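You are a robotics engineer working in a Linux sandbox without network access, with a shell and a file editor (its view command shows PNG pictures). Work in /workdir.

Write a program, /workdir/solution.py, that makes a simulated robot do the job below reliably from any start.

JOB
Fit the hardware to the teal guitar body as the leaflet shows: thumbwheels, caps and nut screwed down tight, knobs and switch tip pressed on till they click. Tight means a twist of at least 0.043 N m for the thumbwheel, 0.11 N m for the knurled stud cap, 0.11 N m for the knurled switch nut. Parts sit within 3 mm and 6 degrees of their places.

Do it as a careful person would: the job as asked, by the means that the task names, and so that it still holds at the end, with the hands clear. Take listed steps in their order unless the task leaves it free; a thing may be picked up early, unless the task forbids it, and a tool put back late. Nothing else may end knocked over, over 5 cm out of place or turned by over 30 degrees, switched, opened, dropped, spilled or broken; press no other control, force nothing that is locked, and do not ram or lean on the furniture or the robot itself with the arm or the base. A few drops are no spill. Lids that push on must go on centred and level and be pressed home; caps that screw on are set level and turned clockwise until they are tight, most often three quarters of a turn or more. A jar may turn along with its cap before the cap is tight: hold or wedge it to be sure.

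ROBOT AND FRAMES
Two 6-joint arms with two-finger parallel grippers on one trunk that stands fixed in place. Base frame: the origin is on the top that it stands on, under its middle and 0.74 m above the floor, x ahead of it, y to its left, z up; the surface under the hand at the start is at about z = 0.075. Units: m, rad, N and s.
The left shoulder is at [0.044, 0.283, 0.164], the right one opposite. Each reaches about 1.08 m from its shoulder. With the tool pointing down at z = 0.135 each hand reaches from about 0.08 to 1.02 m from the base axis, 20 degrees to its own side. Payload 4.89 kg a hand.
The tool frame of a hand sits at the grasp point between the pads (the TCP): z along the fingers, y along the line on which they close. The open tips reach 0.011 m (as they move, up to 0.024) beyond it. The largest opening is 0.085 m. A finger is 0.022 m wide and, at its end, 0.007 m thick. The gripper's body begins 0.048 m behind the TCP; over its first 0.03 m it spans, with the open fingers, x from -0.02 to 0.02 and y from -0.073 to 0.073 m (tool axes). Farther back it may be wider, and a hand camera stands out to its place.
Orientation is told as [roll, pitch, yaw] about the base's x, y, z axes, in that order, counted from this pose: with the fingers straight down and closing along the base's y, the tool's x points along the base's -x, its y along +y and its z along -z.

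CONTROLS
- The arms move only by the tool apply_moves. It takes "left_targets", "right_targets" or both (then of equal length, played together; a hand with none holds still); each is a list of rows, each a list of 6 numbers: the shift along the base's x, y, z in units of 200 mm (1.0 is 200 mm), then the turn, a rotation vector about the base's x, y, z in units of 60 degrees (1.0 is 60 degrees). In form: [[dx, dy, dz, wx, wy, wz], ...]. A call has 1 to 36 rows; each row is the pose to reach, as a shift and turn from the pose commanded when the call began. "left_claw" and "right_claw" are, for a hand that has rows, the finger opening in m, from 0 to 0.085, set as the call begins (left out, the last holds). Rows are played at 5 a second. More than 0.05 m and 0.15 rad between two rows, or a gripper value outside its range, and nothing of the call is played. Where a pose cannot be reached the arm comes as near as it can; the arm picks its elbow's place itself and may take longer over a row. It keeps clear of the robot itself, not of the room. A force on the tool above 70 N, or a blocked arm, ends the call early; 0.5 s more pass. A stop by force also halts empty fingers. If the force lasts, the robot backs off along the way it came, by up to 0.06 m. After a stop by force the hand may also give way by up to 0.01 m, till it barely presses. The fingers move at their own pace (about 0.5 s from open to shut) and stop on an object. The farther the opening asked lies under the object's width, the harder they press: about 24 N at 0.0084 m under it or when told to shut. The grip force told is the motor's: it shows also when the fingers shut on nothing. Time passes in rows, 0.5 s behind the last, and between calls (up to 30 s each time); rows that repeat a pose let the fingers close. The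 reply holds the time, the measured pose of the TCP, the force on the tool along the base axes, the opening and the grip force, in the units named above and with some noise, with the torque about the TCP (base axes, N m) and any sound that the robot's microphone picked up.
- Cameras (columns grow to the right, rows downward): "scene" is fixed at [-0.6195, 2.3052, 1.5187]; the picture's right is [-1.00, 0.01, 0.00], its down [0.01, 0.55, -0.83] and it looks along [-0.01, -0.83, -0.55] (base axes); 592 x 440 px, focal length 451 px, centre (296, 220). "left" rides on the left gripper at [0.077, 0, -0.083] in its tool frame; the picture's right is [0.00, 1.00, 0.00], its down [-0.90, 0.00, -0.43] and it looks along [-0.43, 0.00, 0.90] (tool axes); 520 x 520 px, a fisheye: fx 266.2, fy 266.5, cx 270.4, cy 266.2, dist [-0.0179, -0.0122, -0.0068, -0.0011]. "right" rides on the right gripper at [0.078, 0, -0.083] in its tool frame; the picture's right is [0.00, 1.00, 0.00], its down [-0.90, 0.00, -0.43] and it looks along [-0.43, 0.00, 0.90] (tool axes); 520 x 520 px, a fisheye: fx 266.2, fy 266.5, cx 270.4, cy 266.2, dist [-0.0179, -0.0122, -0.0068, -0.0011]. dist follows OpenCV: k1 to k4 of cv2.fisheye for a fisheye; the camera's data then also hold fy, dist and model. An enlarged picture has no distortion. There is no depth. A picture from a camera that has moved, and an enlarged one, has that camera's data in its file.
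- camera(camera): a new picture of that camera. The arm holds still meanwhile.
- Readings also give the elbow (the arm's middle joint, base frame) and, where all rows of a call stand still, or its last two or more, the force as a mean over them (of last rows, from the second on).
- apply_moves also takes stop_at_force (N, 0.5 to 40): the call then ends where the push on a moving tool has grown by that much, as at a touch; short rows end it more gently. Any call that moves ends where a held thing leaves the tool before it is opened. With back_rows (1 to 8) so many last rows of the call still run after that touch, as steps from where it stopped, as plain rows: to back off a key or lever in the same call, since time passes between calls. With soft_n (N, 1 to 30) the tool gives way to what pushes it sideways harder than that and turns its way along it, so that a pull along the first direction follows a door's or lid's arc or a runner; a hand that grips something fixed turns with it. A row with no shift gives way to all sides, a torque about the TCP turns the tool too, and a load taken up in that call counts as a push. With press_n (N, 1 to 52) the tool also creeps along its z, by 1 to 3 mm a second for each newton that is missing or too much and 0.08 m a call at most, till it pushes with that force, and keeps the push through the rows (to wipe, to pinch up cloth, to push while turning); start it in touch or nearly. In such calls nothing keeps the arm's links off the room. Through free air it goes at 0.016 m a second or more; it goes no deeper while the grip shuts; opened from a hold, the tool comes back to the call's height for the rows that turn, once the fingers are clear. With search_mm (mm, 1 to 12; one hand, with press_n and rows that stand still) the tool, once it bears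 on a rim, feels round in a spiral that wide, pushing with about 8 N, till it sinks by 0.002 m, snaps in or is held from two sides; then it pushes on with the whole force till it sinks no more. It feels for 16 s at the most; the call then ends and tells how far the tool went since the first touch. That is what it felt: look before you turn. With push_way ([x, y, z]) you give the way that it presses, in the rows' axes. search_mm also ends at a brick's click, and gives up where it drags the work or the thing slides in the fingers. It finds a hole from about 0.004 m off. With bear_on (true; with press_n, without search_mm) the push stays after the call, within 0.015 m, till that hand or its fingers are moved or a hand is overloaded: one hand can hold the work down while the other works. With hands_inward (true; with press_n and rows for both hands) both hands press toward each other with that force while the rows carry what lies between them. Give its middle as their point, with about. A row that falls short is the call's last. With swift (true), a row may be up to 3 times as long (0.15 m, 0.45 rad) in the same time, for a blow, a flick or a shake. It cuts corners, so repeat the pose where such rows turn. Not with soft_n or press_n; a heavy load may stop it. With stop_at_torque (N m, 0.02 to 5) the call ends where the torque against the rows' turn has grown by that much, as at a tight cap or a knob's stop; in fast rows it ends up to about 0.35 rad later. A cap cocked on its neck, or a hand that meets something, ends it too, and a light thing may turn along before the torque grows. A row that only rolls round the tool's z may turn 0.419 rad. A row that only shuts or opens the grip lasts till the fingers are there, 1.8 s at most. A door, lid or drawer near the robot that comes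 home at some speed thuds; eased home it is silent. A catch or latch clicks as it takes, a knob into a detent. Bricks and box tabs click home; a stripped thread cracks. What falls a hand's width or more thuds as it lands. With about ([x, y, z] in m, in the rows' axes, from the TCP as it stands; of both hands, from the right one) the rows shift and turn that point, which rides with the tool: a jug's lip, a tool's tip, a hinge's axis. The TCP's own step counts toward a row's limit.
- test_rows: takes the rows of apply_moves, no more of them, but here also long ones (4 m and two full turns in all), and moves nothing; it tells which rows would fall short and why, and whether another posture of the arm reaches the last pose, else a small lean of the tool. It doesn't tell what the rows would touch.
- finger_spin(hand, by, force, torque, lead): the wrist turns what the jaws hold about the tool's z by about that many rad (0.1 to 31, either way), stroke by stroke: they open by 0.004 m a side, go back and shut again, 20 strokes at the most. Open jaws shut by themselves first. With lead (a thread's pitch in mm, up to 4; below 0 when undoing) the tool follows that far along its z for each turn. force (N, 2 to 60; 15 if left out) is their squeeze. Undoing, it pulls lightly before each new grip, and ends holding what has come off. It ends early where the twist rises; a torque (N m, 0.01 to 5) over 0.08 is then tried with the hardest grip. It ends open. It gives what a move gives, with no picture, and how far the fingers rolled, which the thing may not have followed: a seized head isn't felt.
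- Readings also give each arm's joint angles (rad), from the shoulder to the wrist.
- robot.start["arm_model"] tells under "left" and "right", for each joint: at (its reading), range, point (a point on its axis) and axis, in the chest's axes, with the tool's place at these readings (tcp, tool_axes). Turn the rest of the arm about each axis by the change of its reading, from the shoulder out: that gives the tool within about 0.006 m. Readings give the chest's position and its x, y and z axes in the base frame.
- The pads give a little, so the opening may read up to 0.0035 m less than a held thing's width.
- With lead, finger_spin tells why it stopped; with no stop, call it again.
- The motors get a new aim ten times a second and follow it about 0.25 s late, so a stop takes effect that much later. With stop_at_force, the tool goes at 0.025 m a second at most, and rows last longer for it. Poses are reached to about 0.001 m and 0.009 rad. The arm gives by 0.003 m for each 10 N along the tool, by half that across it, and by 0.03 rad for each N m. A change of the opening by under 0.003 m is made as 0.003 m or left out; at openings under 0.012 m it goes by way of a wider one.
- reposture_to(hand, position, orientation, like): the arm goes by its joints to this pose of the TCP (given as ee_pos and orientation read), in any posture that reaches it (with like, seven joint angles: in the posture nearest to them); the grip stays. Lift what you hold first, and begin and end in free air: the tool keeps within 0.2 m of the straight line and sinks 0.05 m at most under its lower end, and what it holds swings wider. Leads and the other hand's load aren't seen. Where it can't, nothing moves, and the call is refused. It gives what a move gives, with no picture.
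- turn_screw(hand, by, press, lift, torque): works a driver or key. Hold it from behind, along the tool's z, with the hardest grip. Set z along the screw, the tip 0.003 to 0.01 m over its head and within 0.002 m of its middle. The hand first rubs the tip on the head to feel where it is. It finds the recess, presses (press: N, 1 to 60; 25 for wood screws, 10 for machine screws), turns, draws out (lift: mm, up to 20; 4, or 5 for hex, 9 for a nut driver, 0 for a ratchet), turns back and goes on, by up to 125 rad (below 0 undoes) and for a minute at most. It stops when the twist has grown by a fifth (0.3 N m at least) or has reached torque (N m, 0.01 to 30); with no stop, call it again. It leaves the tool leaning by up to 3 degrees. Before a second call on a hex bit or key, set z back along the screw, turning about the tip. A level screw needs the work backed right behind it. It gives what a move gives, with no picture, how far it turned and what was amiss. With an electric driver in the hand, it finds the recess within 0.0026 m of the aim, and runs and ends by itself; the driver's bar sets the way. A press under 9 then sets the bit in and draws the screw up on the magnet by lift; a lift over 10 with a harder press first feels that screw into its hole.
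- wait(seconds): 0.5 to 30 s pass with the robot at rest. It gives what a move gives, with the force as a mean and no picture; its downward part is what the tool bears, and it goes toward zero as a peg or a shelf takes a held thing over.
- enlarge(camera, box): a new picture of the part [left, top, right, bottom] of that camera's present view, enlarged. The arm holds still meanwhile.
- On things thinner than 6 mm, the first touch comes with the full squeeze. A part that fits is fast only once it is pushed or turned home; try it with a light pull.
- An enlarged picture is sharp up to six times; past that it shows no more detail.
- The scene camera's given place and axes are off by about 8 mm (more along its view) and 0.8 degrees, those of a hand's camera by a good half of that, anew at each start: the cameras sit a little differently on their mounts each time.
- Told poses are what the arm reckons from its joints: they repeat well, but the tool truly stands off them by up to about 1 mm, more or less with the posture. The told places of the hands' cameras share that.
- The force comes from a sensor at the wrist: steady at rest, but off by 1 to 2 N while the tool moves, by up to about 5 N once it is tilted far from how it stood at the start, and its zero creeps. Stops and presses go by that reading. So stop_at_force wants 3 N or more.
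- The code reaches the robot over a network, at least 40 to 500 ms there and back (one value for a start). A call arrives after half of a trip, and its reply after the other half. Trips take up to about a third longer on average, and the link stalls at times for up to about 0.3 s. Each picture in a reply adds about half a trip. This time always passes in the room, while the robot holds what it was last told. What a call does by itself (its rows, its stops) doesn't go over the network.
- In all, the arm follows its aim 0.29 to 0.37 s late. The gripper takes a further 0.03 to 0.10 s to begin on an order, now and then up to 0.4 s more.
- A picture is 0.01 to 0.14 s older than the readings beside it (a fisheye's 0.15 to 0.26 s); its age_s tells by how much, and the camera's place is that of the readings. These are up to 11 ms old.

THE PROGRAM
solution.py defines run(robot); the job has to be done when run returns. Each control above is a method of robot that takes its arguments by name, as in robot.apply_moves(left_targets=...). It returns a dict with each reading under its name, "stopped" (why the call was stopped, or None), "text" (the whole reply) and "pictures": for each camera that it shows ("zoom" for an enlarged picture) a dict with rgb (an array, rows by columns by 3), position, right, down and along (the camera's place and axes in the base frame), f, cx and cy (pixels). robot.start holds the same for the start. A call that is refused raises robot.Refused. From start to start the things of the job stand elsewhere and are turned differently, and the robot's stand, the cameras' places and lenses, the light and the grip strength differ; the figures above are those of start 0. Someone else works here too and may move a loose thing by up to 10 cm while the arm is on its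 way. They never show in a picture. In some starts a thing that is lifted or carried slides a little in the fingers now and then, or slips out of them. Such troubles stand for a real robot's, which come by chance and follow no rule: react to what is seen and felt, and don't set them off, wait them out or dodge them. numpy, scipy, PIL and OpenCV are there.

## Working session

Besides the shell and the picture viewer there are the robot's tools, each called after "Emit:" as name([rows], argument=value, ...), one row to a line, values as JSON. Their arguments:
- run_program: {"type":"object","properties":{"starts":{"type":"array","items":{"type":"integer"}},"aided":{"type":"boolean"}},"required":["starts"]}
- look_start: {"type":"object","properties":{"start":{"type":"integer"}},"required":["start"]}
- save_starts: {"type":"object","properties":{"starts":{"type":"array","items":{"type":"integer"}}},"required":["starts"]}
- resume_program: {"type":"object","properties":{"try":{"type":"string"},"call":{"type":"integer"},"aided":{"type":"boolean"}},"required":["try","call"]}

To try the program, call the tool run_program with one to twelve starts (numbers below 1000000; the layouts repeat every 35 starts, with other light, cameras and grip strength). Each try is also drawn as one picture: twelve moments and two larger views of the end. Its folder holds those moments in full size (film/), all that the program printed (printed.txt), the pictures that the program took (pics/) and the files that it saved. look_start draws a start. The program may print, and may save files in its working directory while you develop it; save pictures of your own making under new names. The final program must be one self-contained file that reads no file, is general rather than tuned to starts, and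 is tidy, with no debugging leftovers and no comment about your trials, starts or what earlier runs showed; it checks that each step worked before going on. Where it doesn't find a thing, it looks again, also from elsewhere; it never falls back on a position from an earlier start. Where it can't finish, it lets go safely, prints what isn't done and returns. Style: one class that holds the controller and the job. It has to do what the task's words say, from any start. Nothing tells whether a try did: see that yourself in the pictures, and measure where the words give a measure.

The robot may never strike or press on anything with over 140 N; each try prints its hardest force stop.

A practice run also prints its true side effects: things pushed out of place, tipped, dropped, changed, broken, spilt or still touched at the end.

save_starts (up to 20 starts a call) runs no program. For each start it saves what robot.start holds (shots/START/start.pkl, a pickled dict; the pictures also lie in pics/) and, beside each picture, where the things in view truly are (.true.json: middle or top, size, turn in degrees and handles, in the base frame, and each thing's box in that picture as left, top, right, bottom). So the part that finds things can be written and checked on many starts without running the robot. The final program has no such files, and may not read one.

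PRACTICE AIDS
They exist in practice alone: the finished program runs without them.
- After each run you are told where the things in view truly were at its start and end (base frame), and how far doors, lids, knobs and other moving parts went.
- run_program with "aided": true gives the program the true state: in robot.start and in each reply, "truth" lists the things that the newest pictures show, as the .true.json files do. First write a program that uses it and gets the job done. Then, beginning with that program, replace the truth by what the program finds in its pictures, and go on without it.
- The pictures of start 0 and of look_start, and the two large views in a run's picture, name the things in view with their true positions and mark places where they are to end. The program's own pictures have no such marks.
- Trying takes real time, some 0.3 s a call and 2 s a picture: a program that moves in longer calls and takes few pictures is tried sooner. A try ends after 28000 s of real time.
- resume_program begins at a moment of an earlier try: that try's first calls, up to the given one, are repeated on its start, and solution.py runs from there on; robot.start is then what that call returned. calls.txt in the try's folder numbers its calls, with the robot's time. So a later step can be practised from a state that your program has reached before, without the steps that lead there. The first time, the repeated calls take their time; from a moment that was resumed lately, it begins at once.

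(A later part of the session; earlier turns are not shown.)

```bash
            for way in self.ways(hand, option.stances[0], self.obstacles()):
                if self.in_reach(hand, way + option.stances[1:]):
                    self.working = hand
                    self.follow(hand, way[:-1])
                    self.follow(hand, way[-1:], None if self.load and self.load.hand == hand else option.gap)
                    return option
        return None

    def go_to(self, hand, stance):
        return self.go(hand, [Record(stances=[np.array(stance, float)], gap=FULL_OPEN, cost=0)])

    def parking(self, hand):
        middle = 0 if self.body is None else self.body[1, 3]
        return np.array([0.42, SIDE[hand] * max(0.42, SIDE[hand] * middle + 0.45), 0.29, 0, 0])

    def park(self, hand):
        if not self.go_to(hand, self.parking(hand)):
            raise Trouble(f"there is no way to move the {hand} arm aside")
        self.working = None

    def yaws(self, hand, where, first=None, period=None):
        """The yaws within the wrist's range that differ from first by whole periods."""
        easy = self.easy_yaw(hand, where)
        first, period = easy if first is None else first, period or np.pi / 10
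        return easy + wrap(first - easy + np.arange(0, 2 * np.pi - 1e-6, period))

    # ------------------------------------------------------------------------------ pictures

    def enlarge(self, hand, window):
        picture = self.robot.enlarge(camera=hand, box=[int(round(edge)) for edge in window])["pictures"]["zoom"]
        image, tool = cv2.GaussianBlur(picture["rgb"].astype(np.float32), (0, 0), 0.8), self.tool(hand)
        view = Record(image=image, f=picture["f"], centre=np.array([picture["cx"], picture["cy"]]),
                      pose=tool @ self.mount[hand], tool=tool, clear=np.ones(image.shape[:2], bool))
        for block in gripper_blocks(self.gap(hand)):
            cover(view, carry(tool, block))
        return view

    def look(self, hand, points, margin):
        """An enlarged picture that shows these points and margin metres around them."""
        lens = self.lens[hand]
        local = carry(inverse(self.tool(hand) @ self.mount[hand]), np.atleast_2d(points))
        off_axis = np.linalg.norm(local[:, :2], axis=1, keepdims=True) + 1e-9
        angle = np.arctan2(off_axis, local[:, 2:])
        angle = angle * np.polyval([*lens["dist"][::-1], 1], angle ** 2)
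        pixels = local[:, :2] / off_axis * angle * lens["f"] + [lens["cx"], lens["cy"]]
        border = margin * lens["f"] / np.linalg.norm(local, axis=1, keepdims=True)
        low, high = (pixels - border).min(axis=0), (pixels + border).max(axis=0)
        half = np.clip((high - low).max() / 2, 42, 170)
        middle = np.clip((low + high) / 2, half + 30, 490 - half)
        return self.enlarge(hand, [*(middle - half), *(middle + half)])

    def calibrate(self, hand):
        """Finds the camera's true mount from the edges of the open fingers. Returns how well they fit."""
        fingers = [finger_edges(side) for side in (-1, 1)]
        both = joined(*(lambda eye, edges=edges: edges for edges in fingers))
        wide = self.enlarge(hand, (130, 270, 410, 430))
        wide.clear[:] = True
        poses = [shifted_onto_edges(wide, both, frame(wide.pose[:3, 2] * depth * MM) @ wide.tool, 0.01)
                 for depth in range(-18, 19, 2)]
        pose, _ = best_fit([wide], both, poses, (3, 3, 3, 0.015, 0.015, 0.015), (1.8, 1.3, 0.9, 0.7, 0.45))
        self.mount[hand] = inverse(pose) @ wide.pose
        close = [self.look(hand, carry(wide.tool, edges[:, :3]), 4 * MM) for edges in fingers]
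        for view in close:
            view.clear[:] = True
        pose, quality = refine(close, both, wide.tool, (2, 2, 2, 0.015, 0.015, 0.015), (0.6, 0.4, 0.3, 0.25, 0.25))
        self.mount[hand] = inverse(pose) @ close[0].pose
        return quality
E
cat > src/60_find.py <<'E'

    # ------------------------------------------------------------------------ finding things

    def get_ready(self):
        """Draws both hands back from the shelf, and calibrates their cameras."""
        for hand in reversed(HANDS):
            back = self.stance(hand)
            back[0] = min(back[0], 0.42)
            self.follow(hand, [back, self.parking(hand)], FULL_OPEN)
        for hand in HANDS:
            told, tried = self.mount[hand], []
            for y in STATIONS[hand] * 2:
                self.go_to(hand, [0.46 - 0.04 * len(tried), y, 0.29, 0, 0])
                self.mount[hand] = told
                tried.append((self.calibrate(hand), self.mount[hand]))
                if tried[-1][0] > 0.88:
                    break
            self.mount[hand] = max(tried, key=lambda entry: entry[0])[1]

    def scan(self, hand, y):
        """Two views that show a strip of the bench from the shelf to the robot."""
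        extra, views = 0 if self.shelf is None else max(self.shelf - 0.63, 0), []
        stops = [(0.46 + extra, 0.0, 0.34 + extra, 0.68 + extra), (0.43, 0.445, 0.07, 0.42)]
        for x, tilt, near, far in sorted(stops, key=lambda stop: abs(stop[1] - self.stance(hand)[4])):
            if self.go_to(hand, [x, y, 0.29, 0, tilt]):
                views.append(self.look(hand, [(near, y, 0), (far, y, 0)], 5 * MM))
        return views

    def survey(self, shift=0.0):
        """Looks over the whole bench."""
        views = [view for hand in HANDS for y in STATIONS[hand] for view in self.scan(hand, y + shift)]
        first = self.body is None
        if not self.find_body(views) and first:
            return
        if first:
            self.shelf = shelf_front(views, self.outline().real.max() - 0.01)
            self.kit = kit_corner(views, self.shelf, self.outline().imag.min() - 0.02)
        self.take_stock(views, thorough=not first)

    def find_body(self, views):
        outline = np.vstack([polygon(BODY_OUTLINE, -2, 5), copies(cavity_edges, CAVITIES)(UP)])
        found = [match for view in views
                 for match in matches(view, outline, BODY_TOP, np.radians(np.arange(0, 360, 3)), 3 * MM, 1)]
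        poses = [pose for _, pose in sorted(found, key=lambda match: -match[0])[:2]]
        if not poses:
            return False
        pose, quality = best_fit(views, self.body_edges(), poses + [self.body] * (self.body is not None),
                                 (4, 4, 0.3, 0.002, 0.002, 0.03), (5, 4, 2.5, 1.8, 1.2))
        if quality > 0.55:
            self.body = flat(*pose[:2, 3], BODY_TOP, heading(pose))
        return quality > 0.55

    def body_edges(self):
        """The model of the body as it looks now: its bare fixtures, and the parts that are on it."""
        fitted = [step for step in self.steps if step.on]
        bare = [placed(model, at(*place)) for model, places in FIXTURES for place in places
                if all(abs(spot(step.site) - complex(*place) * MM) > 0.01 for step in fitted)]
        return joined(*bare, *(placed(step.shape.edges, step.site @ frame(UP * step.final)) for step in fitted))

    def ground_under(self, where):
        if outside(self.outline(), where) == 0:
            return BODY_TOP
        on_board = self.board is not None and outside(prism(carry(self.board, BOARD))[0], where) == 0
        return BOARD_TOP if on_board else 0.0

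    def may_lie_there(self, thing):
        """Whether a match stands on the ground of its place, within the bench, and is no part of the body."""
        where, level = spot(thing.pose), thing.pose[2, 3]
        if level == PEG_SEAT:
            return self.board is not None and abs(carry(self.board, PEGS)[:, :2] @ [1, 1j] - where).min() < 6 * MM
        in_kit = self.kit is not None and where.real > self.kit[0] + 0.02 and where.imag < self.kit[1] - 0.02
        on_site = any(abs(spot(self.site(step)) - where) < 0.012 for step in self.steps
                      if step.on or step.shape.round and thing.shape.length < 0.02)
        return (level == self.ground_under(where) and where.real < self.shelf and not in_kit and not on_site
                and abs(where.imag - self.body[1, 3]) < 0.62 and all(abs(where - b) > 0.08 for b in self.base.values()))

    def take_stock(self, views, thorough):
        """Notes the peg board and the loose parts that these views show.

        A thorough search also covers parts that have fallen over, or lie on the board or the body.
        """
        boards = [match for view in views for match in
                  matches(view, rectangle(0, 0, 5, 120, 120, 4), 0, np.radians(np.arange(0, 90, 3)), 1.5 * MM, 1)]
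        score, board = max(boards, key=lambda match: match[0], default=(0, None))
        self.board = board if score > 0.72 else self.board
        wanted = Counter(step.name for step in self.steps if not step.on)
        wanted.subtract([self.load.shape.name] if self.load else [])
        things = [thing for thing in self.loose if not any(
            in_picture(view, project(view, carry(thing.pose, thing.shape.hull))).all() for view in views)]
        for shape in (shape for shape in SHAPES.values() if wanted[shape.name] > 0):
            usual_rest = "lying" if shape.name == "switch tip" else "upright"
            usual = [PEG_SEAT if shape.name in ON_PEGS else 0.0] * (shape.rest == usual_rest)
            for level in {*usual, 0.0, BOARD_TOP, BODY_TOP} if thorough else usual:
                for thing in (thing for view in views for thing in candidates(view, shape, level)):
                    thing.score -= 0.05 * (level not in usual) + 0.12 * sum(
                        name == shape.name and abs(where - spot(thing.pose)) < 0.01 for name, where in self.mistaken)
                    things += [thing] * bool(self.may_lie_there(thing))
        self.loose = distinct(things, wanted)

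    def look_around(self, hand, where):
        """Looks over the strip of the bench where something has moved or fallen."""
        views = self.scan(hand, where.imag)
        if abs(where.imag - self.body[1, 3]) < 0.1:
            self.find_body(views)
        self.take_stock(views, thorough=True)

    def find(self, name):
        """A loose part of this name, looked for again from other places if none is known."""
        for shift in (0.0, 0.12, -0.1, None):
            things = [thing for thing in self.loose if thing.shape.name == name]
            if things:
                return max(things, key=lambda thing: (thing.pose[2, 3] >= BODY_TOP, thing.score))
            if shift is not None:
                self.survey(shift + self.chance.uniform(-0.02, 0.02))
        raise LookupError(f"no {name} is to be seen")

    def sight(self, hand, thing):
        """Measures a loose thing from close by. Tells whether it is still there."""
        view = self.look(hand, carry(thing.pose, thing.shape.hull), 0.012)
        reach = np.linalg.norm(thing.shape.hull[:, :2], axis=1).max() + 0.012
        area, fits = (thing.pose[:2, 3] - reach, thing.pose[:2, 3] + reach), []
        for shape in (shape for shape in SHAPES.values() if shape.name == thing.shape.name):
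            for found in candidates(view, shape, thing.pose[2, 3], area, 1):
                poses = [found.pose] + [found.pose @ flat(0, 0, 0, np.pi)] * (shape.rest == "lying")
                fits.append((*best_fit([view], shape.edges, poses, level_slack(shape, 2)), shape))
        pose, quality, shape = max(fits, key=lambda fit: fit[1], default=(None, 0, None))
        if quality > 0.5:
            thing.shape, thing.pose = shape, flat(*pose[:2, 3], thing.pose[2, 3], heading(pose))
        return quality > 0.5

    def locate(self, hand, step):
        """Measures a step's site from close by, past the load, and sets the body's pose by it."""
        expected = self.site(step)
        points = carry(expected, step.marks[0](UP + forward(0))[:, :3])
        view = self.look(hand, points, 8 * MM)
        cover(view, carry(view.tool @ self.load.held, self.load.shape.hull))
        poses = [expected, slid_onto_edges(view, step.marks[0], expected, 4 * MM)]
        pose, quality = best_fit([view], step.marks[0], poses, level_slack(step.shape, 1.5))
        for marks in step.marks[1:]:
            pose, _ = refine([view], marks, pose, level_slack(step.shape, 0.5), (0.8, 0.6, 0.45, 0.45))
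        if quality < 0.5 or abs(spot(pose) - spot(expected)) > 5 * MM:
            self.look_around(hand, spot(self.body))
            raise Trouble(f"the site of the {step.name} is not where it was")
        self.body = flat(*pose[:2, 3], BODY_TOP, heading(pose)) @ inverse(step.site)

    def measure_load(self, lean):
        """The load's pose in the hand, free to lean about the closing line by so much, and how well it fits."""
        load = self.load
        expected = self.tool(load.hand) @ load.held
        view = self.look(load.hand, carry(expected, load.shape.hull), 5 * MM)
        slack = level_slack(load.shape, 1.5)
        slack[3 + np.abs(load.held[1, :2]).argmax()] = lean
        poses = [expected, slid_onto_edges(view, load.shape.edges, expected, 4 * MM)]
        pose, quality = best_fit([view], load.shape.edges, poses, slack)
        return inverse(view.tool) @ pose, quality

    def slide(self):
        """How far the load has moved in the fingers since it was taken."""
        held, quality = self.measure_load(1e-3 if self.load.shape.round else 0.05)
        moved = np.linalg.norm(carry(held, self.load.shape.hull) - carry(self.load.held, self.load.shape.hull), axis=1)
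        return moved.max() if quality > 0.55 * self.load.quality else np.inf

    def inspect(self, hand, step):
        """The height of a step's part over the body's face, as seen. Gives the step up if it is not on its site."""
        shape = step.shape
        view = self.look(hand, carry(self.site(step, step.rest), shape.hull), 8 * MM)
        slack = level_slack(shape, 0.3)
        slack[2] = 2
        poses = [self.site(step, foot) for foot in np.arange(step.final, step.top + 2 * MM, 2 * MM)]
        pose, quality = best_fit([view], shape.edges, poses, slack)
        if quality < 0.5 or abs(spot(pose) - spot(self.site(step))) > 2 * MM:
            step.on = False
            self.look_around(hand, spot(self.site(step)))
            raise Trouble(f"the {step.name} is not on its site")
        return pose[2, 3] - BODY_TOP
E
cat > src/70_job.py <<'E'

    # ------------------------------------------------------------------- taking and setting down

    def grasps(self, hand, thing):
        """The ways to take a thing. One that has fallen over is taken steeply, to be tumbled, where there is room."""
        shape, where = thing.shape, spot(thing.pose)
        across = heading(thing.pose) + np.pi / 2
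        sides = [(yaw, shape.width, 0.0) for yaw in self.yaws(hand, where, *() if shape.round else (across, np.pi))]
        if 0.03 < shape.length < 0.075 and not shape.round:
            sides += [(yaw, shape.length, 0.2) for yaw in self.yaws(hand, where, across + np.pi / 2, np.pi)]
        options = []
        for yaw, span, cost in sides:
            foot_first = shape.rest == "flipped" or shape.rest == "lying" and abs(wrap(yaw - across)) < 0.1
            for tilt in TILTS + (TUMBLE_TILT,) * bool(foot_first):
                for shift in (0.0, -0.022, 0.022) if shape.length > 0.08 else (0.0,):
                    low = grasp(thing, yaw, tilt, span, shift)
                    price = cost + 15 * abs(shift) + (-1 if tilt == TUMBLE_TILT else max(0.8 * tilt, -1.3 * tilt))
                    options += [Record(stances=[low + RAISE * 0.06, low], gap=span + spare, span=span, shift=shift,
                                       cost=price + 25 * (0.012 - spare)) for spare in (0.012, RELEASE)]
        return options

    def take(self, thing):
        """Takes a loose thing with whichever hand can, after a close look."""
        near = "left" if thing.pose[1, 3] > self.body[1, 3] / 2 else "right"
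        for hand in (near, OTHER[near]):
            for _ in range(3):
                option = self.go(hand, self.grasps(hand, thing), but=thing)
                if not option:
                    break
                shape, before = thing.shape, thing.pose
                if not self.sight(hand, thing):
                    self.mistaken.append((shape.name, spot(before)))
                    self.loose.remove(thing)
                    self.look_around(hand, spot(before))
                    raise Trouble(f"the {shape.name} is not where it was seen")
                turned = wrap(heading(thing.pose) - heading(before), 2 * np.pi if shape.rest == "lying" else np.pi)
                if thing.shape is shape and abs(spot(thing.pose) - spot(before)) < 3 * MM and (
                        shape.round or abs(turned) < 0.15):
                    yaw, tilt = option.stances[-1][3:]
                    return self.close_on(hand, thing, yaw + (0 if shape.round else turned), tilt, option)
        raise Trouble(f"there is no way to take the {thing.shape.name}")

    def close_on(self, hand, thing, yaw, tilt, option):
        shape = thing.shape
        low = grasp(thing, yaw, tilt, option.span, option.shift)
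        self.follow(hand, [low + RAISE * (shape.height - shape.grip + 4 * MM)])
        self.feel(hand, low, 5, 2 * MM)
        reached = self.height(hand) < low[2] + 2 * MM
        if reached:
            self.grip(hand, 0)
        self.loose.remove(thing)
        if not reached or not -3.5 * MM < self.gap(hand) - option.span < 1.5 * MM:
            self.grip(hand, option.gap)
            self.rise(hand, 0.05)
            self.look_around(hand, spot(thing.pose))
            raise Trouble(f"the fingers did not get round the {shape.name}")
        pose = flat(*thing.pose[:3, 3], yaw - np.pi / 2) if shape.round else thing.pose
        self.load = Record(hand=hand, shape=shape, held=inverse(self.tool(hand)) @ pose, span=option.span,
                           gap=self.gap(hand), tilt=self.state[hand + "_orientation"][1], tumbling=tilt == TUMBLE_TILT)
        self.load.held, self.load.quality = self.measure_load(1e-3)
        self.feel(hand, low + RAISE * 0.016, 14, 4 * MM)
        if self.state["stopped"]:
            self.let_go()
            raise Trouble(f"the {shape.name} does not come free")

    def lose_load(self):
        """Notes that the load has left the fingers, and looks for it."""
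        load, self.load = self.load, None
        where = spot(self.tool(load.hand))
        self.rise(load.hand, 0.02)
        self.look_around(load.hand, where)
        raise Trouble(f"the {load.shape.name} slipped out of the fingers")

    def setting(self, where, level, floor, yaw, tilt):
        """The stance with the load's middle over a spot and its foot on a level, the finger tips above floor."""
        hull = carry(frame(axes=tool_axes(yaw, tilt)) @ self.load.held, self.load.shape.hull)
        tips = tip_reach(self.load.span) * np.cos(tilt) + PAD_WIDTH / 2 * abs(np.sin(tilt))
        x, y, _ = hull.mean(axis=0)
        return np.array([where.real - x, where.imag - y, max(level - hull[:, 2].min(), floor + tips + 0.5 * MM), yaw, tilt])

    def let_go(self):
        load, self.load = self.load, None
        self.grip(load.hand, load.span + RELEASE)
        self.rise(load.hand, 0.04)

    def free_spots(self, hand):
        """Spots on the bench with room for the load, the nearest and roomiest first."""
        x, y = np.mgrid[0.2:self.shelf:0.03, -0.42:0.43:0.03].reshape(2, -1)
        spots = x + 1j * (y + self.body[1, 3])
        radius = np.linalg.norm(self.load.shape.hull[:, :2], axis=1).max()
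        room = clearance(self.obstacles(), np.array([[(s.real, s.imag, 0, radius)] for s in spots]), 0.08)
        reach = abs(spots - self.base[hand])
        cost = abs(spots - spot(self.tool(hand))) - 3 * room
        return [spots[k] for k in cost.argsort() if room[k] > 0.015 and 0.28 < reach[k] < 0.62]

    def put_down(self):
        """Sets the load on a free spot of the bench, tumbled by a quarter turn if it was taken for that."""
        load, options = self.load, []
        hand, tilt = load.hand, load.tilt - np.pi / 2 * load.tumbling
        shape = SHAPES[load.shape.name, TUMBLES_INTO[load.shape.rest]] if load.tumbling else load.shape
        for rank, where in enumerate(self.free_spots(hand)[:20]):
            for yaw in self.yaws(hand, where, period=np.pi / 6):
                low = self.setting(where, 0, 0, yaw, tilt)
                thing = Record(shape=shape, pose=flat(where.real, where.imag, 0, heading(pose_of(low) @ load.held)), score=1)
                option = Record(stances=[low + RAISE * 0.03, low], gap=load.span + RELEASE, cost=0.01 * rank, thing=thing)
                if shape.rest != "upright":
                    foot_first, = self.yaws(hand, where, heading(thing.pose) + np.pi / 2, 2 * np.pi)
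                    steep = grasp(thing, foot_first, TUMBLE_TILT, shape.width, 0)
                    option.stances += [low + RAISE * 0.1, steep + RAISE * 0.06, steep]
                options.append(option)
        option = self.go(hand, options)
        if not option:
            raise Trouble(f"there is no room to put the {shape.name} down")
        self.follow(hand, [option.stances[1] + RAISE * 0.012])
        self.feel(hand, option.stances[1] - RAISE * 2 * MM, 3.5)
        self.loose.append(option.thing)
        self.let_go()

    def fetch(self, name):
        """Ends with an upright part of this name in a hand."""
        thing = self.find(name)
        for _ in range(6):
            self.take(thing)
            if self.load.shape.rest == "upright":
                return
            self.put_down()
            thing = self.loose[-1]
        raise Trouble(f"the {name} does not stay upright")

    # ------------------------------------------------------------------------------- fitting

    def onto_site(self, step, yaw):
        """The stance that has the load resting on a step's site, turned as near to yaw as its shape allows."""
        if not step.shape.round:
            yaw += wrap(heading(self.body) - heading(frame(axes=tool_axes(yaw, self.load.tilt)) @ self.load.held), np.pi)
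        return self.setting(spot(self.site(step)), BODY_TOP + step.rest, BODY_TOP + step.floor, yaw, self.load.tilt)

    def seat(self, step):
        """Sets the load on a step's site and lets go of it."""
        load, options = self.load, []
        hand, where = load.hand, spot(self.site(step))
        ahead = step.shape.width if load.span > step.shape.width else step.shape.length
        for yaw in self.yaws(hand, where, *() if step.shape.round else (self.onto_site(step, 0)[3], np.pi)):
            low = self.onto_site(step, yaw)
            aside = low + RAISE * (0.045 - step.rest)
            aside[:3] -= forward(yaw) * (0.02 + ahead * (0.8 + 0.35 * load.tilt))
            options.append(Record(stances=[aside, np.r_[low[:2], aside[2:]], low], gap=load.span + RELEASE, cost=0))
        option = self.go(hand, options)
        if not option or self.slide() > 0.8 * MM:
            self.put_down()
            raise Trouble(f"the {step.name} has to be taken anew")
        self.locate(hand, step)
        low = self.onto_site(step, option.stances[-1][3])
        over = low + RAISE * (step.top - step.rest + 4 * MM)
        self.follow(hand, [np.r_[low[:2], option.stances[0][2], low[3:]], over])
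        self.clicked = False
        self.feel(hand, low - RAISE * 2 * MM, 4)
        if self.height(hand) > low[2] + 1.5 * MM:
            self.play(hand, [self.stance(hand)] * 3, press_n=7, search_mm=3, push_way=[0, 0, -1])
        if self.height(hand) > low[2] + 1.5 * MM or self.slide() > 2 * MM:
            self.follow(hand, [np.r_[self.stance(hand)[:2], over[2:]]], step=4 * MM)
            raise Trouble(f"the {step.name} does not go onto its site")
        step.on = True
        self.let_go()

    def stand_over(self, hand, step):
        """Holds a hand upright and open over a step's part. Returns its stance with the tips on the body's face."""
        where, options, gap = spot(self.site(step)), [], step.shape.width + RELEASE
        for yaw in self.yaws(hand, where, *() if step.shape.round else (heading(self.body) + np.pi / 2, np.pi)):
            face = np.array([where.real, where.imag, BODY_TOP + tip_reach(step.shape.width), yaw, 0])
            options.append(Record(stances=[face + RAISE * 0.045, face + RAISE * max(step.floor + MM, step.final + MM)],
                                  gap=gap, cost=0.1 * abs(yaw - self.stance(hand)[3]), face=face))
        option = self.go(hand, options, but=step)
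        if not option:
            raise Trouble(f"there is no way to the {step.name}")
        return option.face

    def screw_down(self, hand, step, face):
        """Screws a part down, a few turns at a time, until it is tight at the foot of its thread."""
        foot = self.inspect(hand, step)
        for _ in range(8):
            turns = np.clip((foot - step.final) / step.pitch + 0.5, 1, 3)
            tips = max(foot + 0.5 * MM, step.floor + MM + turns * step.pitch)
            self.follow(hand, [face + RAISE * (foot + step.shape.height + 3 * MM)], step.shape.width + RELEASE + MM)
            self.feel(hand, face + RAISE * tips, 5, 2 * MM)
            tight = not self.state["stopped"] and self.spin(hand, turns, step)
            self.grip(hand, step.shape.width + RELEASE + MM)
            foot = self.inspect(hand, step)
            if tight and foot > step.final + 2 * MM:
                self.spin(hand, -0.7, step)
                self.grip(hand, step.shape.width + RELEASE + MM)
            elif tight and self.spin(hand, 0.1, step):
                return
        raise Trouble(f"the {step.name} does not screw down")

    def press_home(self, hand, step, face):
        """Presses on a part with the shut finger tips until it clicks."""
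        self.inspect(hand, step)
        over = face + RAISE * (step.rest + step.shape.height + 4 * MM)
        for force in (26, 38):
            self.follow(hand, [over + RAISE * 0.01], 0)
            self.follow(hand, [over])
            self.feel(hand, over - RAISE * (0.008 + 0.4 * MM * force), force, 0.7 * MM)
            foot = self.height(hand) - tip_reach(0) - BODY_TOP - step.shape.height
            if self.clicked or self.state["stopped"] and foot < step.final + 0.5 * MM:
                return
        raise Trouble(f"the {step.name} does not click home")

    def make_fast(self, step):
        """Screws or presses a part home if it needs that, and checks that it sits in its place."""
        hand = self.working or "right"
        face = self.stand_over(hand, step)
        if step.pitch:
            self.screw_down(hand, step, face)
        elif step.final < step.rest:
            self.press_home(hand, step, face)
        self.follow(hand, [np.r_[face[:2], face[2] + 0.045, self.stance(hand)[3], 0]], step=0.012)
        self.grip(hand, step.shape.width + 0.012)
        foot = self.inspect(hand, step)
        if foot > step.final + 2.5 * MM:
            step.on = False
            self.loose.append(Record(shape=step.shape, pose=self.site(step, foot), score=1))
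            raise Trouble(f"the {step.name} sits too high")

    # ----------------------------------------------------------------------------------- job

    def carry_out(self, step):
        """Fits one part, going on from wherever a setback has left it."""
        for self.setbacks in range(TRIES):
            try:
                if not step.on:
                    if self.load and (self.load.shape is not step.shape or self.setbacks % 3 == 2):
                        self.put_down()
                    if not self.load:
                        self.fetch(step.name)
                    self.seat(step)
                self.make_fast(step)
                step.done = True
                return
            except Trouble as trouble:
                print(f"Trying again: {trouble}.")
        raise Trouble(f"the {step.name} could not be fitted")

    def withdraw(self):
        """Puts down what is held and takes the hands clear."""
        self.setbacks = 0
        for action in (lambda: self.load and self.put_down(), lambda: self.working and self.park(self.working)):
            try:
                action()
            except (Trouble, self.robot.Refused) as trouble:
                print(f"While withdrawing: {trouble}.")

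    def run(self):
        try:
            self.get_ready()
            for shift in (0.0, 0.12, -0.1):
                if self.body is None:
                    self.survey(shift)
            if self.body is None:
                raise LookupError("the guitar body is not to be seen")
            for step in self.steps:
                self.carry_out(step)
        except (Trouble, LookupError, self.robot.Refused) as trouble:
            print(f"Stopping: {trouble}.")
        self.withdraw()
        left = [step.name for step in self.steps if not step.done]
        print("Not done: " + ", ".join(left) + "." if left else "All parts are fitted.")


def run(robot):
    GuitarFitter(robot).run()
E
python3 - <<'E'
p='/workdir/src/20_parts.py'; s=open(p).read()
s=s.replace('''BOARD_TOP, PEG_SEAT, PEG_TOP = 0.005, 0.0174, 0.021
PEGS = box((-0.03, 0.03), (-0.03, 0.03), (0,))
''','''ON_PEGS = ("thumbwheel", "switch plate", "switch nut")
BOARD_TOP, PEG_SEAT, PEG_TOP = 0.005, 0.0174, 0.021
BOARD = box((-0.06, 0.06), (-0.06, 0.06), (BOARD_TOP,))
PEGS = box((-0.03, 0.03), (-0.03, 0.03), (0,))
''')
s=s.replace('''SHELF_TOP, KIT_TOP = 0.075, 0.15
''','''SHELF_TOP, KIT_TOP = 0.075, 0.15


def level_slack(shape, across):
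    """The slack of a fit that leaves a shape level and at its height."""
    return [across, across, 0.1, 1e-3, 1e-3, 1e-4 if shape.round else 0.05]


def grasp(thing, yaw, tilt, span, shift):
    """The stance for taking a thing across span, shift metres from its middle.

    The pads' lowest corner ends at the shape's grip height. For a tumble the thing has to stand out
    as far as the other corner, which will be the lowest when the hand has turned.
    """
    shape, ground, lean = thing.shape, thing.pose[2, 3], np.copysign(1, tilt + 1e-6)
    grip = shape.grip if ground == PEG_SEAT else max(shape.grip, 0.5 * MM)
    rise, slope = min((shape.height + max(grip, 0)) / 2 - grip, 6 * MM), np.tan(abs(tilt)) + 1e-6
    ahead = (min(rise / slope, PAD_WIDTH / np.cos(tilt) - rise * slope) - rise * slope) / 2
    if tilt == TUMBLE_TILT:
        ahead = PAD_WIDTH * np.cos(tilt) - shape.length / 2 - 0.5 * MM
    corner = thing.pose[:3, 3] + UP * grip + forward(yaw) * (shift - lean * ahead)
    return np.r_[corner - tool_axes(yaw, tilt) @ (-lean * PAD_WIDTH / 2, 0, tip_reach(span)), yaw, tilt]
''')
s=s.replace('''BODY_EDGES = joined(copies(post_edges, POSTS), copies(stud_edges, STUDS), copies(shaft_edges, SHAFTS),
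                    copies(cavity_edges, CAVITIES), copies(switch_edges, [SWITCH]))
''','''FIXTURES = [(post_edges, POSTS), (stud_edges, STUDS), (shaft_edges, SHAFTS), (cavity_edges, CAVITIES),
            (switch_edges, [SWITCH])]
''')
open(p,'w').write(s)
p='/workdir/src/10_geometry.py'; s=open(p).read()
s=s.replace('''PAD_WIDTH = 0.022
''','''PAD_WIDTH = 0.022
TUMBLE_TILT = 1.05


class Record(SimpleNamespace):
    """A set of named values that equals only itself."""
    __eq__, __ne__, __hash__ = object.__eq__, object.__ne__, object.__hash__
''').replace("from types import SimpleNamespace as Record","from types import SimpleNamespace")
open(p,'w').write(s)
p='/workdir/src/50_control.py'; s=open(p).read()
s=s.replace("TUMBLE_TILT = 1.05\n","")
open(p,'w').write(s)
p='/workdir/src/30_vision.py'; s=open(p).read()
s=s.replace('''def trace(''','''def cover(view, points):
    """Marks what a convex solid hides in a view."""
    covered = np.zeros(view.clear.shape, np.uint8)
    cv2.fillConvexPoly(covered, cv2.convexHull(project(view, points).clip(-2e4, 2e4).astype(np.int32)), 1)
    view.clear &= covered == 0


def trace(''')
open(p,'w').write(s)
E
cat > dev/devbase.py <<'E'


import pickle, time, base64, traceback
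np.set_printoptions(precision=2,suppress=True,linewidth=200)
_log=open('log.txt','w')
def log(*a): print(*a,file=_log,flush=True)
def mm(p): return np.round(np.array(p)*1000,1)
def ps(P): return '%s r%s'%(mm(P[:3,3]),np.round(np.degrees(Rotation.from_matrix(P[:3,:3]).as_euler('xyz')),1))
def st(s): return '%s y%.2f t%.2f'%(mm(s[:3]),s[3],s[4])
_print=print
def print(*a,**k):
    if 'file' in k: return _print(*a,**k)
    log('>>>',*a); _print(*a)
class Spy:
    def __init__(s,r): s.r=r; s.last=None; s.calls=0; s.tests=0; s.start=r.start; s.Refused=r.Refused; s.fails=[]
    def __getattr__(s,k):
        f=getattr(s.r,k)
        def g(**kw):
            s.calls+=1; s.last=f(**kw)
            if k=='test_rows':
                s.tests+=1
                if 'every row' not in s.last['text']: s.fails.append(s.last['text'][:260])
            return s.last
        return g
_best=best_fit; Q=[]
def best_fit(*a):
    r=_best(*a); Q.append(r); return r
class Dev(GuitarFitter):
    tag=''; count=0; saved=None
    def __init__(self,robot):
        spy=Spy(robot)
        if self.saved:
            d=pickle.loads(base64.b64decode(self.saved)); spy.start=dict(robot.start,pictures=d['lens'],arm_model={h:dict(point=[[d['base'][h].real,d['base'][h].imag]]) for h in HANDS})
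        super().__init__(spy)
        if self.saved:
            for k in ('mount','aim','body','shelf','kit','board','working'): setattr(self,k,d[k])
            self.loose=[Record(shape=SHAPES[k],pose=p,score=s) for k,p,s in d['loose']]
            for s,(a,b) in zip(self.steps,d['steps']): s.on,s.done=a,b
            spy.calls=d['calls']
    def snap(self,name):
        d={k:getattr(self,k) for k in ('mount','aim','body','shelf','kit','board','working','base')}
        d.update(lens={h:{k:v for k,v in l.items() if k!='rgb'} for h,l in self.lens.items()},loose=[((t.shape.name,t.shape.rest),t.pose,t.score) for t in self.loose],steps=[(s.on,s.done) for s in self.steps],calls=self.robot.calls)
        pickle.dump(d,open('snap_%s.pkl'%name,'wb'))
    def get_ready(self):
        if not self.saved: super().get_ready()
    def enlarge(self,hand,box):
        v=super().enlarge(hand,box); Dev.count+=1; v.n=Dev.count
        d=dict(v.__dict__); d['image']=np.round(v.image).astype(np.uint8); d['hand']=hand; d['gap']=self.gap(hand); d['tag']=self.tag; d['truth']=self.robot.last.get('truth'); d['clear']=np.packbits(v.clear)
        d['body']=self.body; d['held']=self.load.held if self.load else None
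        pickle.dump(d,open('v%03d.pkl'%Dev.count,'wb')); return v
    def say(self,hand,what=''):
        s=self.state
        extra=[l for l in s['text'].split('\n') if l and not l.startswith(('left_','right_','time','chest','left joints','right joints'))]
        log('   ',what,'c%d t%.0f'%(self.robot.calls,s['time']),mm(s[hand+'_ee_pos']),np.array(s[hand+'_orientation']).round(3).tolist(),'F',s[hand+'_wrist_force'],'Tz',s[hand+'_ft_torque'][2],'gap %.1f'%(self.gap(hand)*1000),'|',' '.join(extra).replace('the force on the tool changed by as much as was asked; the commanded pose now lies on the row\'s line, as far along as the tool got','force')[:400])
    def play(self,hand,stances,claw=None,**o):
        try: super().play(hand,stances,claw,**o)
        finally:
            t=self.state['text']
            if o or claw==0 or self.state['stopped'] or 'heard' in t or 'out of reach' in t: self.say(hand,'%s%s goal %s'%(o or '',' shut' if claw==0 else '',mm(stances[-1][:3])))
    def lose_load(self):
        self.say(self.load.hand,'LOST'); super().lose_load()
    def spin(self,hand,turns,step):
        r=super().spin(hand,turns,step); self.say(hand,'spin %.1f'%turns); return r
    def calibrate(self,hand):
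        self.tag='cal'; q=super().calibrate(hand); log('cal',hand,'%.2f'%q); return q
    def scan(self,hand,y):
        self.tag='scan'; return super().scan(hand,y)
    def go(self,hand,options,but=None):
        n=self.robot.tests; self.robot.fails=[]; t0=time.process_time(); o=super().go(hand,options,but)
        if len(options)>1 or not o: log('  go',hand,st(o.stances[-1])+' gap %.0f room %.1f'%(o.gap*1000,1000*self.room(hand,o.stances,o.gap,self.obstacles(but)).min()) if o else 'NONE','tests',self.robot.tests-n,'cpu %.1f'%(time.process_time()-t0),self.robot.fails[:1] or '')
        return o
    def find_body(self,views):
        r=super().find_body(views); log('body',r,ps(Q[-1][0]),'q%.2f'%Q[-1][1]); return r
    def take_stock(self,views,thorough):
        super().take_stock(views,thorough); log('stock v%d shelf'%Dev.count,self.shelf,'kit',self.kit,'board',None if self.board is None else mm(self.board[:2,3]))
        log('   ','; '.join('%s%s %s %.2f'%(t.shape.name,'' if t.shape.rest=='upright' else '/'+t.shape.rest,mm(t.pose[:3,3]).astype(int),t.score) for t in self.loose))
    def sight(self,hand,thing):
        self.tag='sight '+thing.shape.name; b=thing.pose; del Q[:]; r=super().sight(hand,thing); log('  sight v%d'%Dev.count,thing.shape.name,thing.shape.rest,r,ps(thing.pose),'d',mm((thing.pose-b)[:2,3]),'q',['%.2f'%q[1] for q in Q]); return r
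    def locate(self,hand,step):
        self.tag='site '+step.name; b=self.site(step); del Q[:]; n=Dev.count+1
        try: super().locate(hand,step)
        finally: log('  site v%d'%n,ps(self.site(step)),'d',mm((self.site(step)-b)[:2,3]),'coarse',mm((Q[0][0]-b)[:2,3]),'q%.2f'%Q[0][1])
    def measure_load(self,lean):
        self.tag='held '+self.load.shape.name; h,q=super().measure_load(lean); d=inverse(self.load.held)@h; log('  held v%d'%Dev.count,mm(h[:3,3]),'d',ps(d),'q%.2f'%q); return h,q
    def inspect(self,hand,step):
        self.tag='inspect '+step.name; del Q[:]; n=Dev.count+1; b=self.site(step)
        try: return super().inspect(hand,step)
        finally: log('  inspect v%d'%n,ps(inverse(b)@Q[0][0]),'q%.2f'%Q[0][1])
    def put_down(self):
        log('  put_down'); super().put_down()
    def carry_out(self,step):
        if step.done: return
        k=self.steps.index(step); self.snap('%02d'%k); log('== STEP',k,step.name,'call',self.robot.calls,'t%.0f'%self.state['time']); super().carry_out(step)
def run(robot):
    try: Dev(robot).run()
    except Exception: log(traceback.format_exc()); raise
E
echo > dev/none.py; dev/build.sh dev/none.py; cat > dev/t1.py <<'E'
from vw import *
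import time
class R: pass
def mk():
    s=pickle.load(open('/workdir/shots/0/start.pkl','rb')); r=R(); r.start=s; return GuitarFitter(r)
if __name__=='__main__':
  for s in (1,2,3,4,5,6,7,8,9,11,14,16):
    run=f'/workdir/runs/012_start{s}'; V=views(run)[6:]; T=pickle.load(open(run+'/all.pkl','rb'))
    g=mk(); t0=time.time(); ok=g.find_body(V)
    if not ok: print(s,'no body'); continue
    g.shelf=shelf_front(V,g.outline().real.max()-.01); g.kit=kit_corner(V,g.shelf,g.outline().imag.min()-.02); g.take_stock(V,False)
    o=[]
    for t in g.loose:
        m=[u for u in T if abs(complex(*u['centre'][:2])-spot(t.pose))<.005 and all(w in u['name'] for w in t.shape.name.split())]
        o.append('%s%s%.2f'%(''.join(w[0] for w in t.shape.name.split()),'' if m else '!',t.score))
    print(s,(g.body[:2,3]*1000).round(),'shelf %.3f'%(g.shelf-g.body[0,3]),'kit',(g.kit-g.body[:2,3]).round(3) if g.kit is not None else None,len(g.loose),' '.join(o),'%.0fs'%(time.time()-t0))
E
cd dev; python3 t1.py
```

```text
1 [450.  66.] shelf 0.176 kit [-0.16 -0.45] 17 t0.83 pr0.90 bp0.78 pr0.88 sp0.77 sb0.79 gk0.95 bk0.93 gk0.91 sp0.96 bk!0.85 sc0.97 sc0.97 sn0.96 t0.94 t0.93 st0.53 21s
2 [450.  66.] shelf 0.176 kit [-0.16 -0.45] 16 t0.89 sb0.88 pr0.86 bp0.76 sp0.74 pr0.83 gk0.92 bk!0.92 gk0.91 sp0.94 bk!0.74 sc0.96 sn0.94 t0.93 t0.93 st0.46 21s
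3 [450.  66.] shelf 0.177 kit [-0.16 -0.45] 17 t0.90 pr0.90 pr0.88 bp0.77 sb0.81 sp0.66 gk0.95 gk0.95 bk0.90 bk!0.88 sp0.95 sc0.97 sc0.96 sn0.96 t0.95 t0.94 st0.52 20s
4 [449.  66.] shelf 0.177 kit [-0.16 -0.45] 17 sb0.85 pr0.89 bp0.79 pr0.88 sp0.73 t0.55 gk0.94 bk!0.90 gk0.90 sp0.95 bk0.79 sc0.96 sc0.94 sn0.94 t0.93 t0.93 st0.54 20s
5 [400.  16.] shelf 0.176 kit [-0.17 -0.45] 17 sb0.90 t0.80 pr0.89 pr0.85 bp0.71 sp0.71 gk0.95 gk0.95 sp0.96 bk!0.85 bk0.82 sc0.97 sc0.96 sn0.95 t0.94 t0.91 st0.60 20s
6 [400.  16.] shelf 0.177 kit [-0.17 -0.45] 17 t0.85 sb0.89 pr0.91 pr0.89 bp0.77 sp0.75 gk0.94 gk0.93 sp0.96 bk0.85 bk!0.85 sc0.97 sc0.97 sn0.95 t0.94 t0.92 st0.58 20s
7 [450.  66.] shelf 0.176 kit [-0.16 -0.45] 17 sp0.77 pr0.87 bp0.76 pr0.82 sb0.75 t0.56 gk0.94 gk0.92 bk0.92 sp0.94 bk!0.85 sc0.97 sc0.95 sn0.94 t0.93 t0.92 st0.61 19s
8 [400.  16.] shelf 0.176 kit [-0.16 -0.44] 17 sb0.92 pr0.88 pr0.88 t0.77 bp0.76 sp0.69 gk0.93 bk0.90 sp0.95 gk0.87 bk0.85 sc0.96 sc0.95 sn0.95 t0.93 t0.92 st0.59 20s
9 [450.  66.] shelf 0.176 kit [-0.16 -0.45] 17 t0.93 sb0.84 pr0.88 pr0.87 sp0.77 bp0.75 gk0.92 gk0.90 bk0.88 bk0.88 sp0.94 sc0.96 sn0.94 t0.91 t0.88 st0.58 sc0.67 21s
11 [399. 115.] shelf 0.177 kit [-0.16 -0.45] 16 t0.92 bp0.80 pr0.88 pr0.82 sp0.69 sb0.69 gk0.95 gk0.93 bk0.88 sp0.95 bk!0.83 sc0.91 sn0.95 t0.94 t0.92 st0.60 20s
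14 [450.  66.] shelf 0.176 kit [-0.16 -0.45] 17 t0.88 pr0.86 sp0.74 pr0.83 sb0.77 bp0.71 gk0.95 gk0.93 bk!0.88 sp0.95 bk0.82 sc0.93 sc0.93 sn0.94 t0.93 t0.92 st0.61 21s
16 [450. 266.] shelf 0.176 kit [-0.16 -0.42] 17 t0.92 bp0.77 pr0.82 pr0.82 sp0.71 sb0.65 gk0.95 gk0.93 sp0.95 bk!0.86 bk0.78 sc0.98 sc0.94 sn0.95 t0.92 t0.91 st0.58 20s
```

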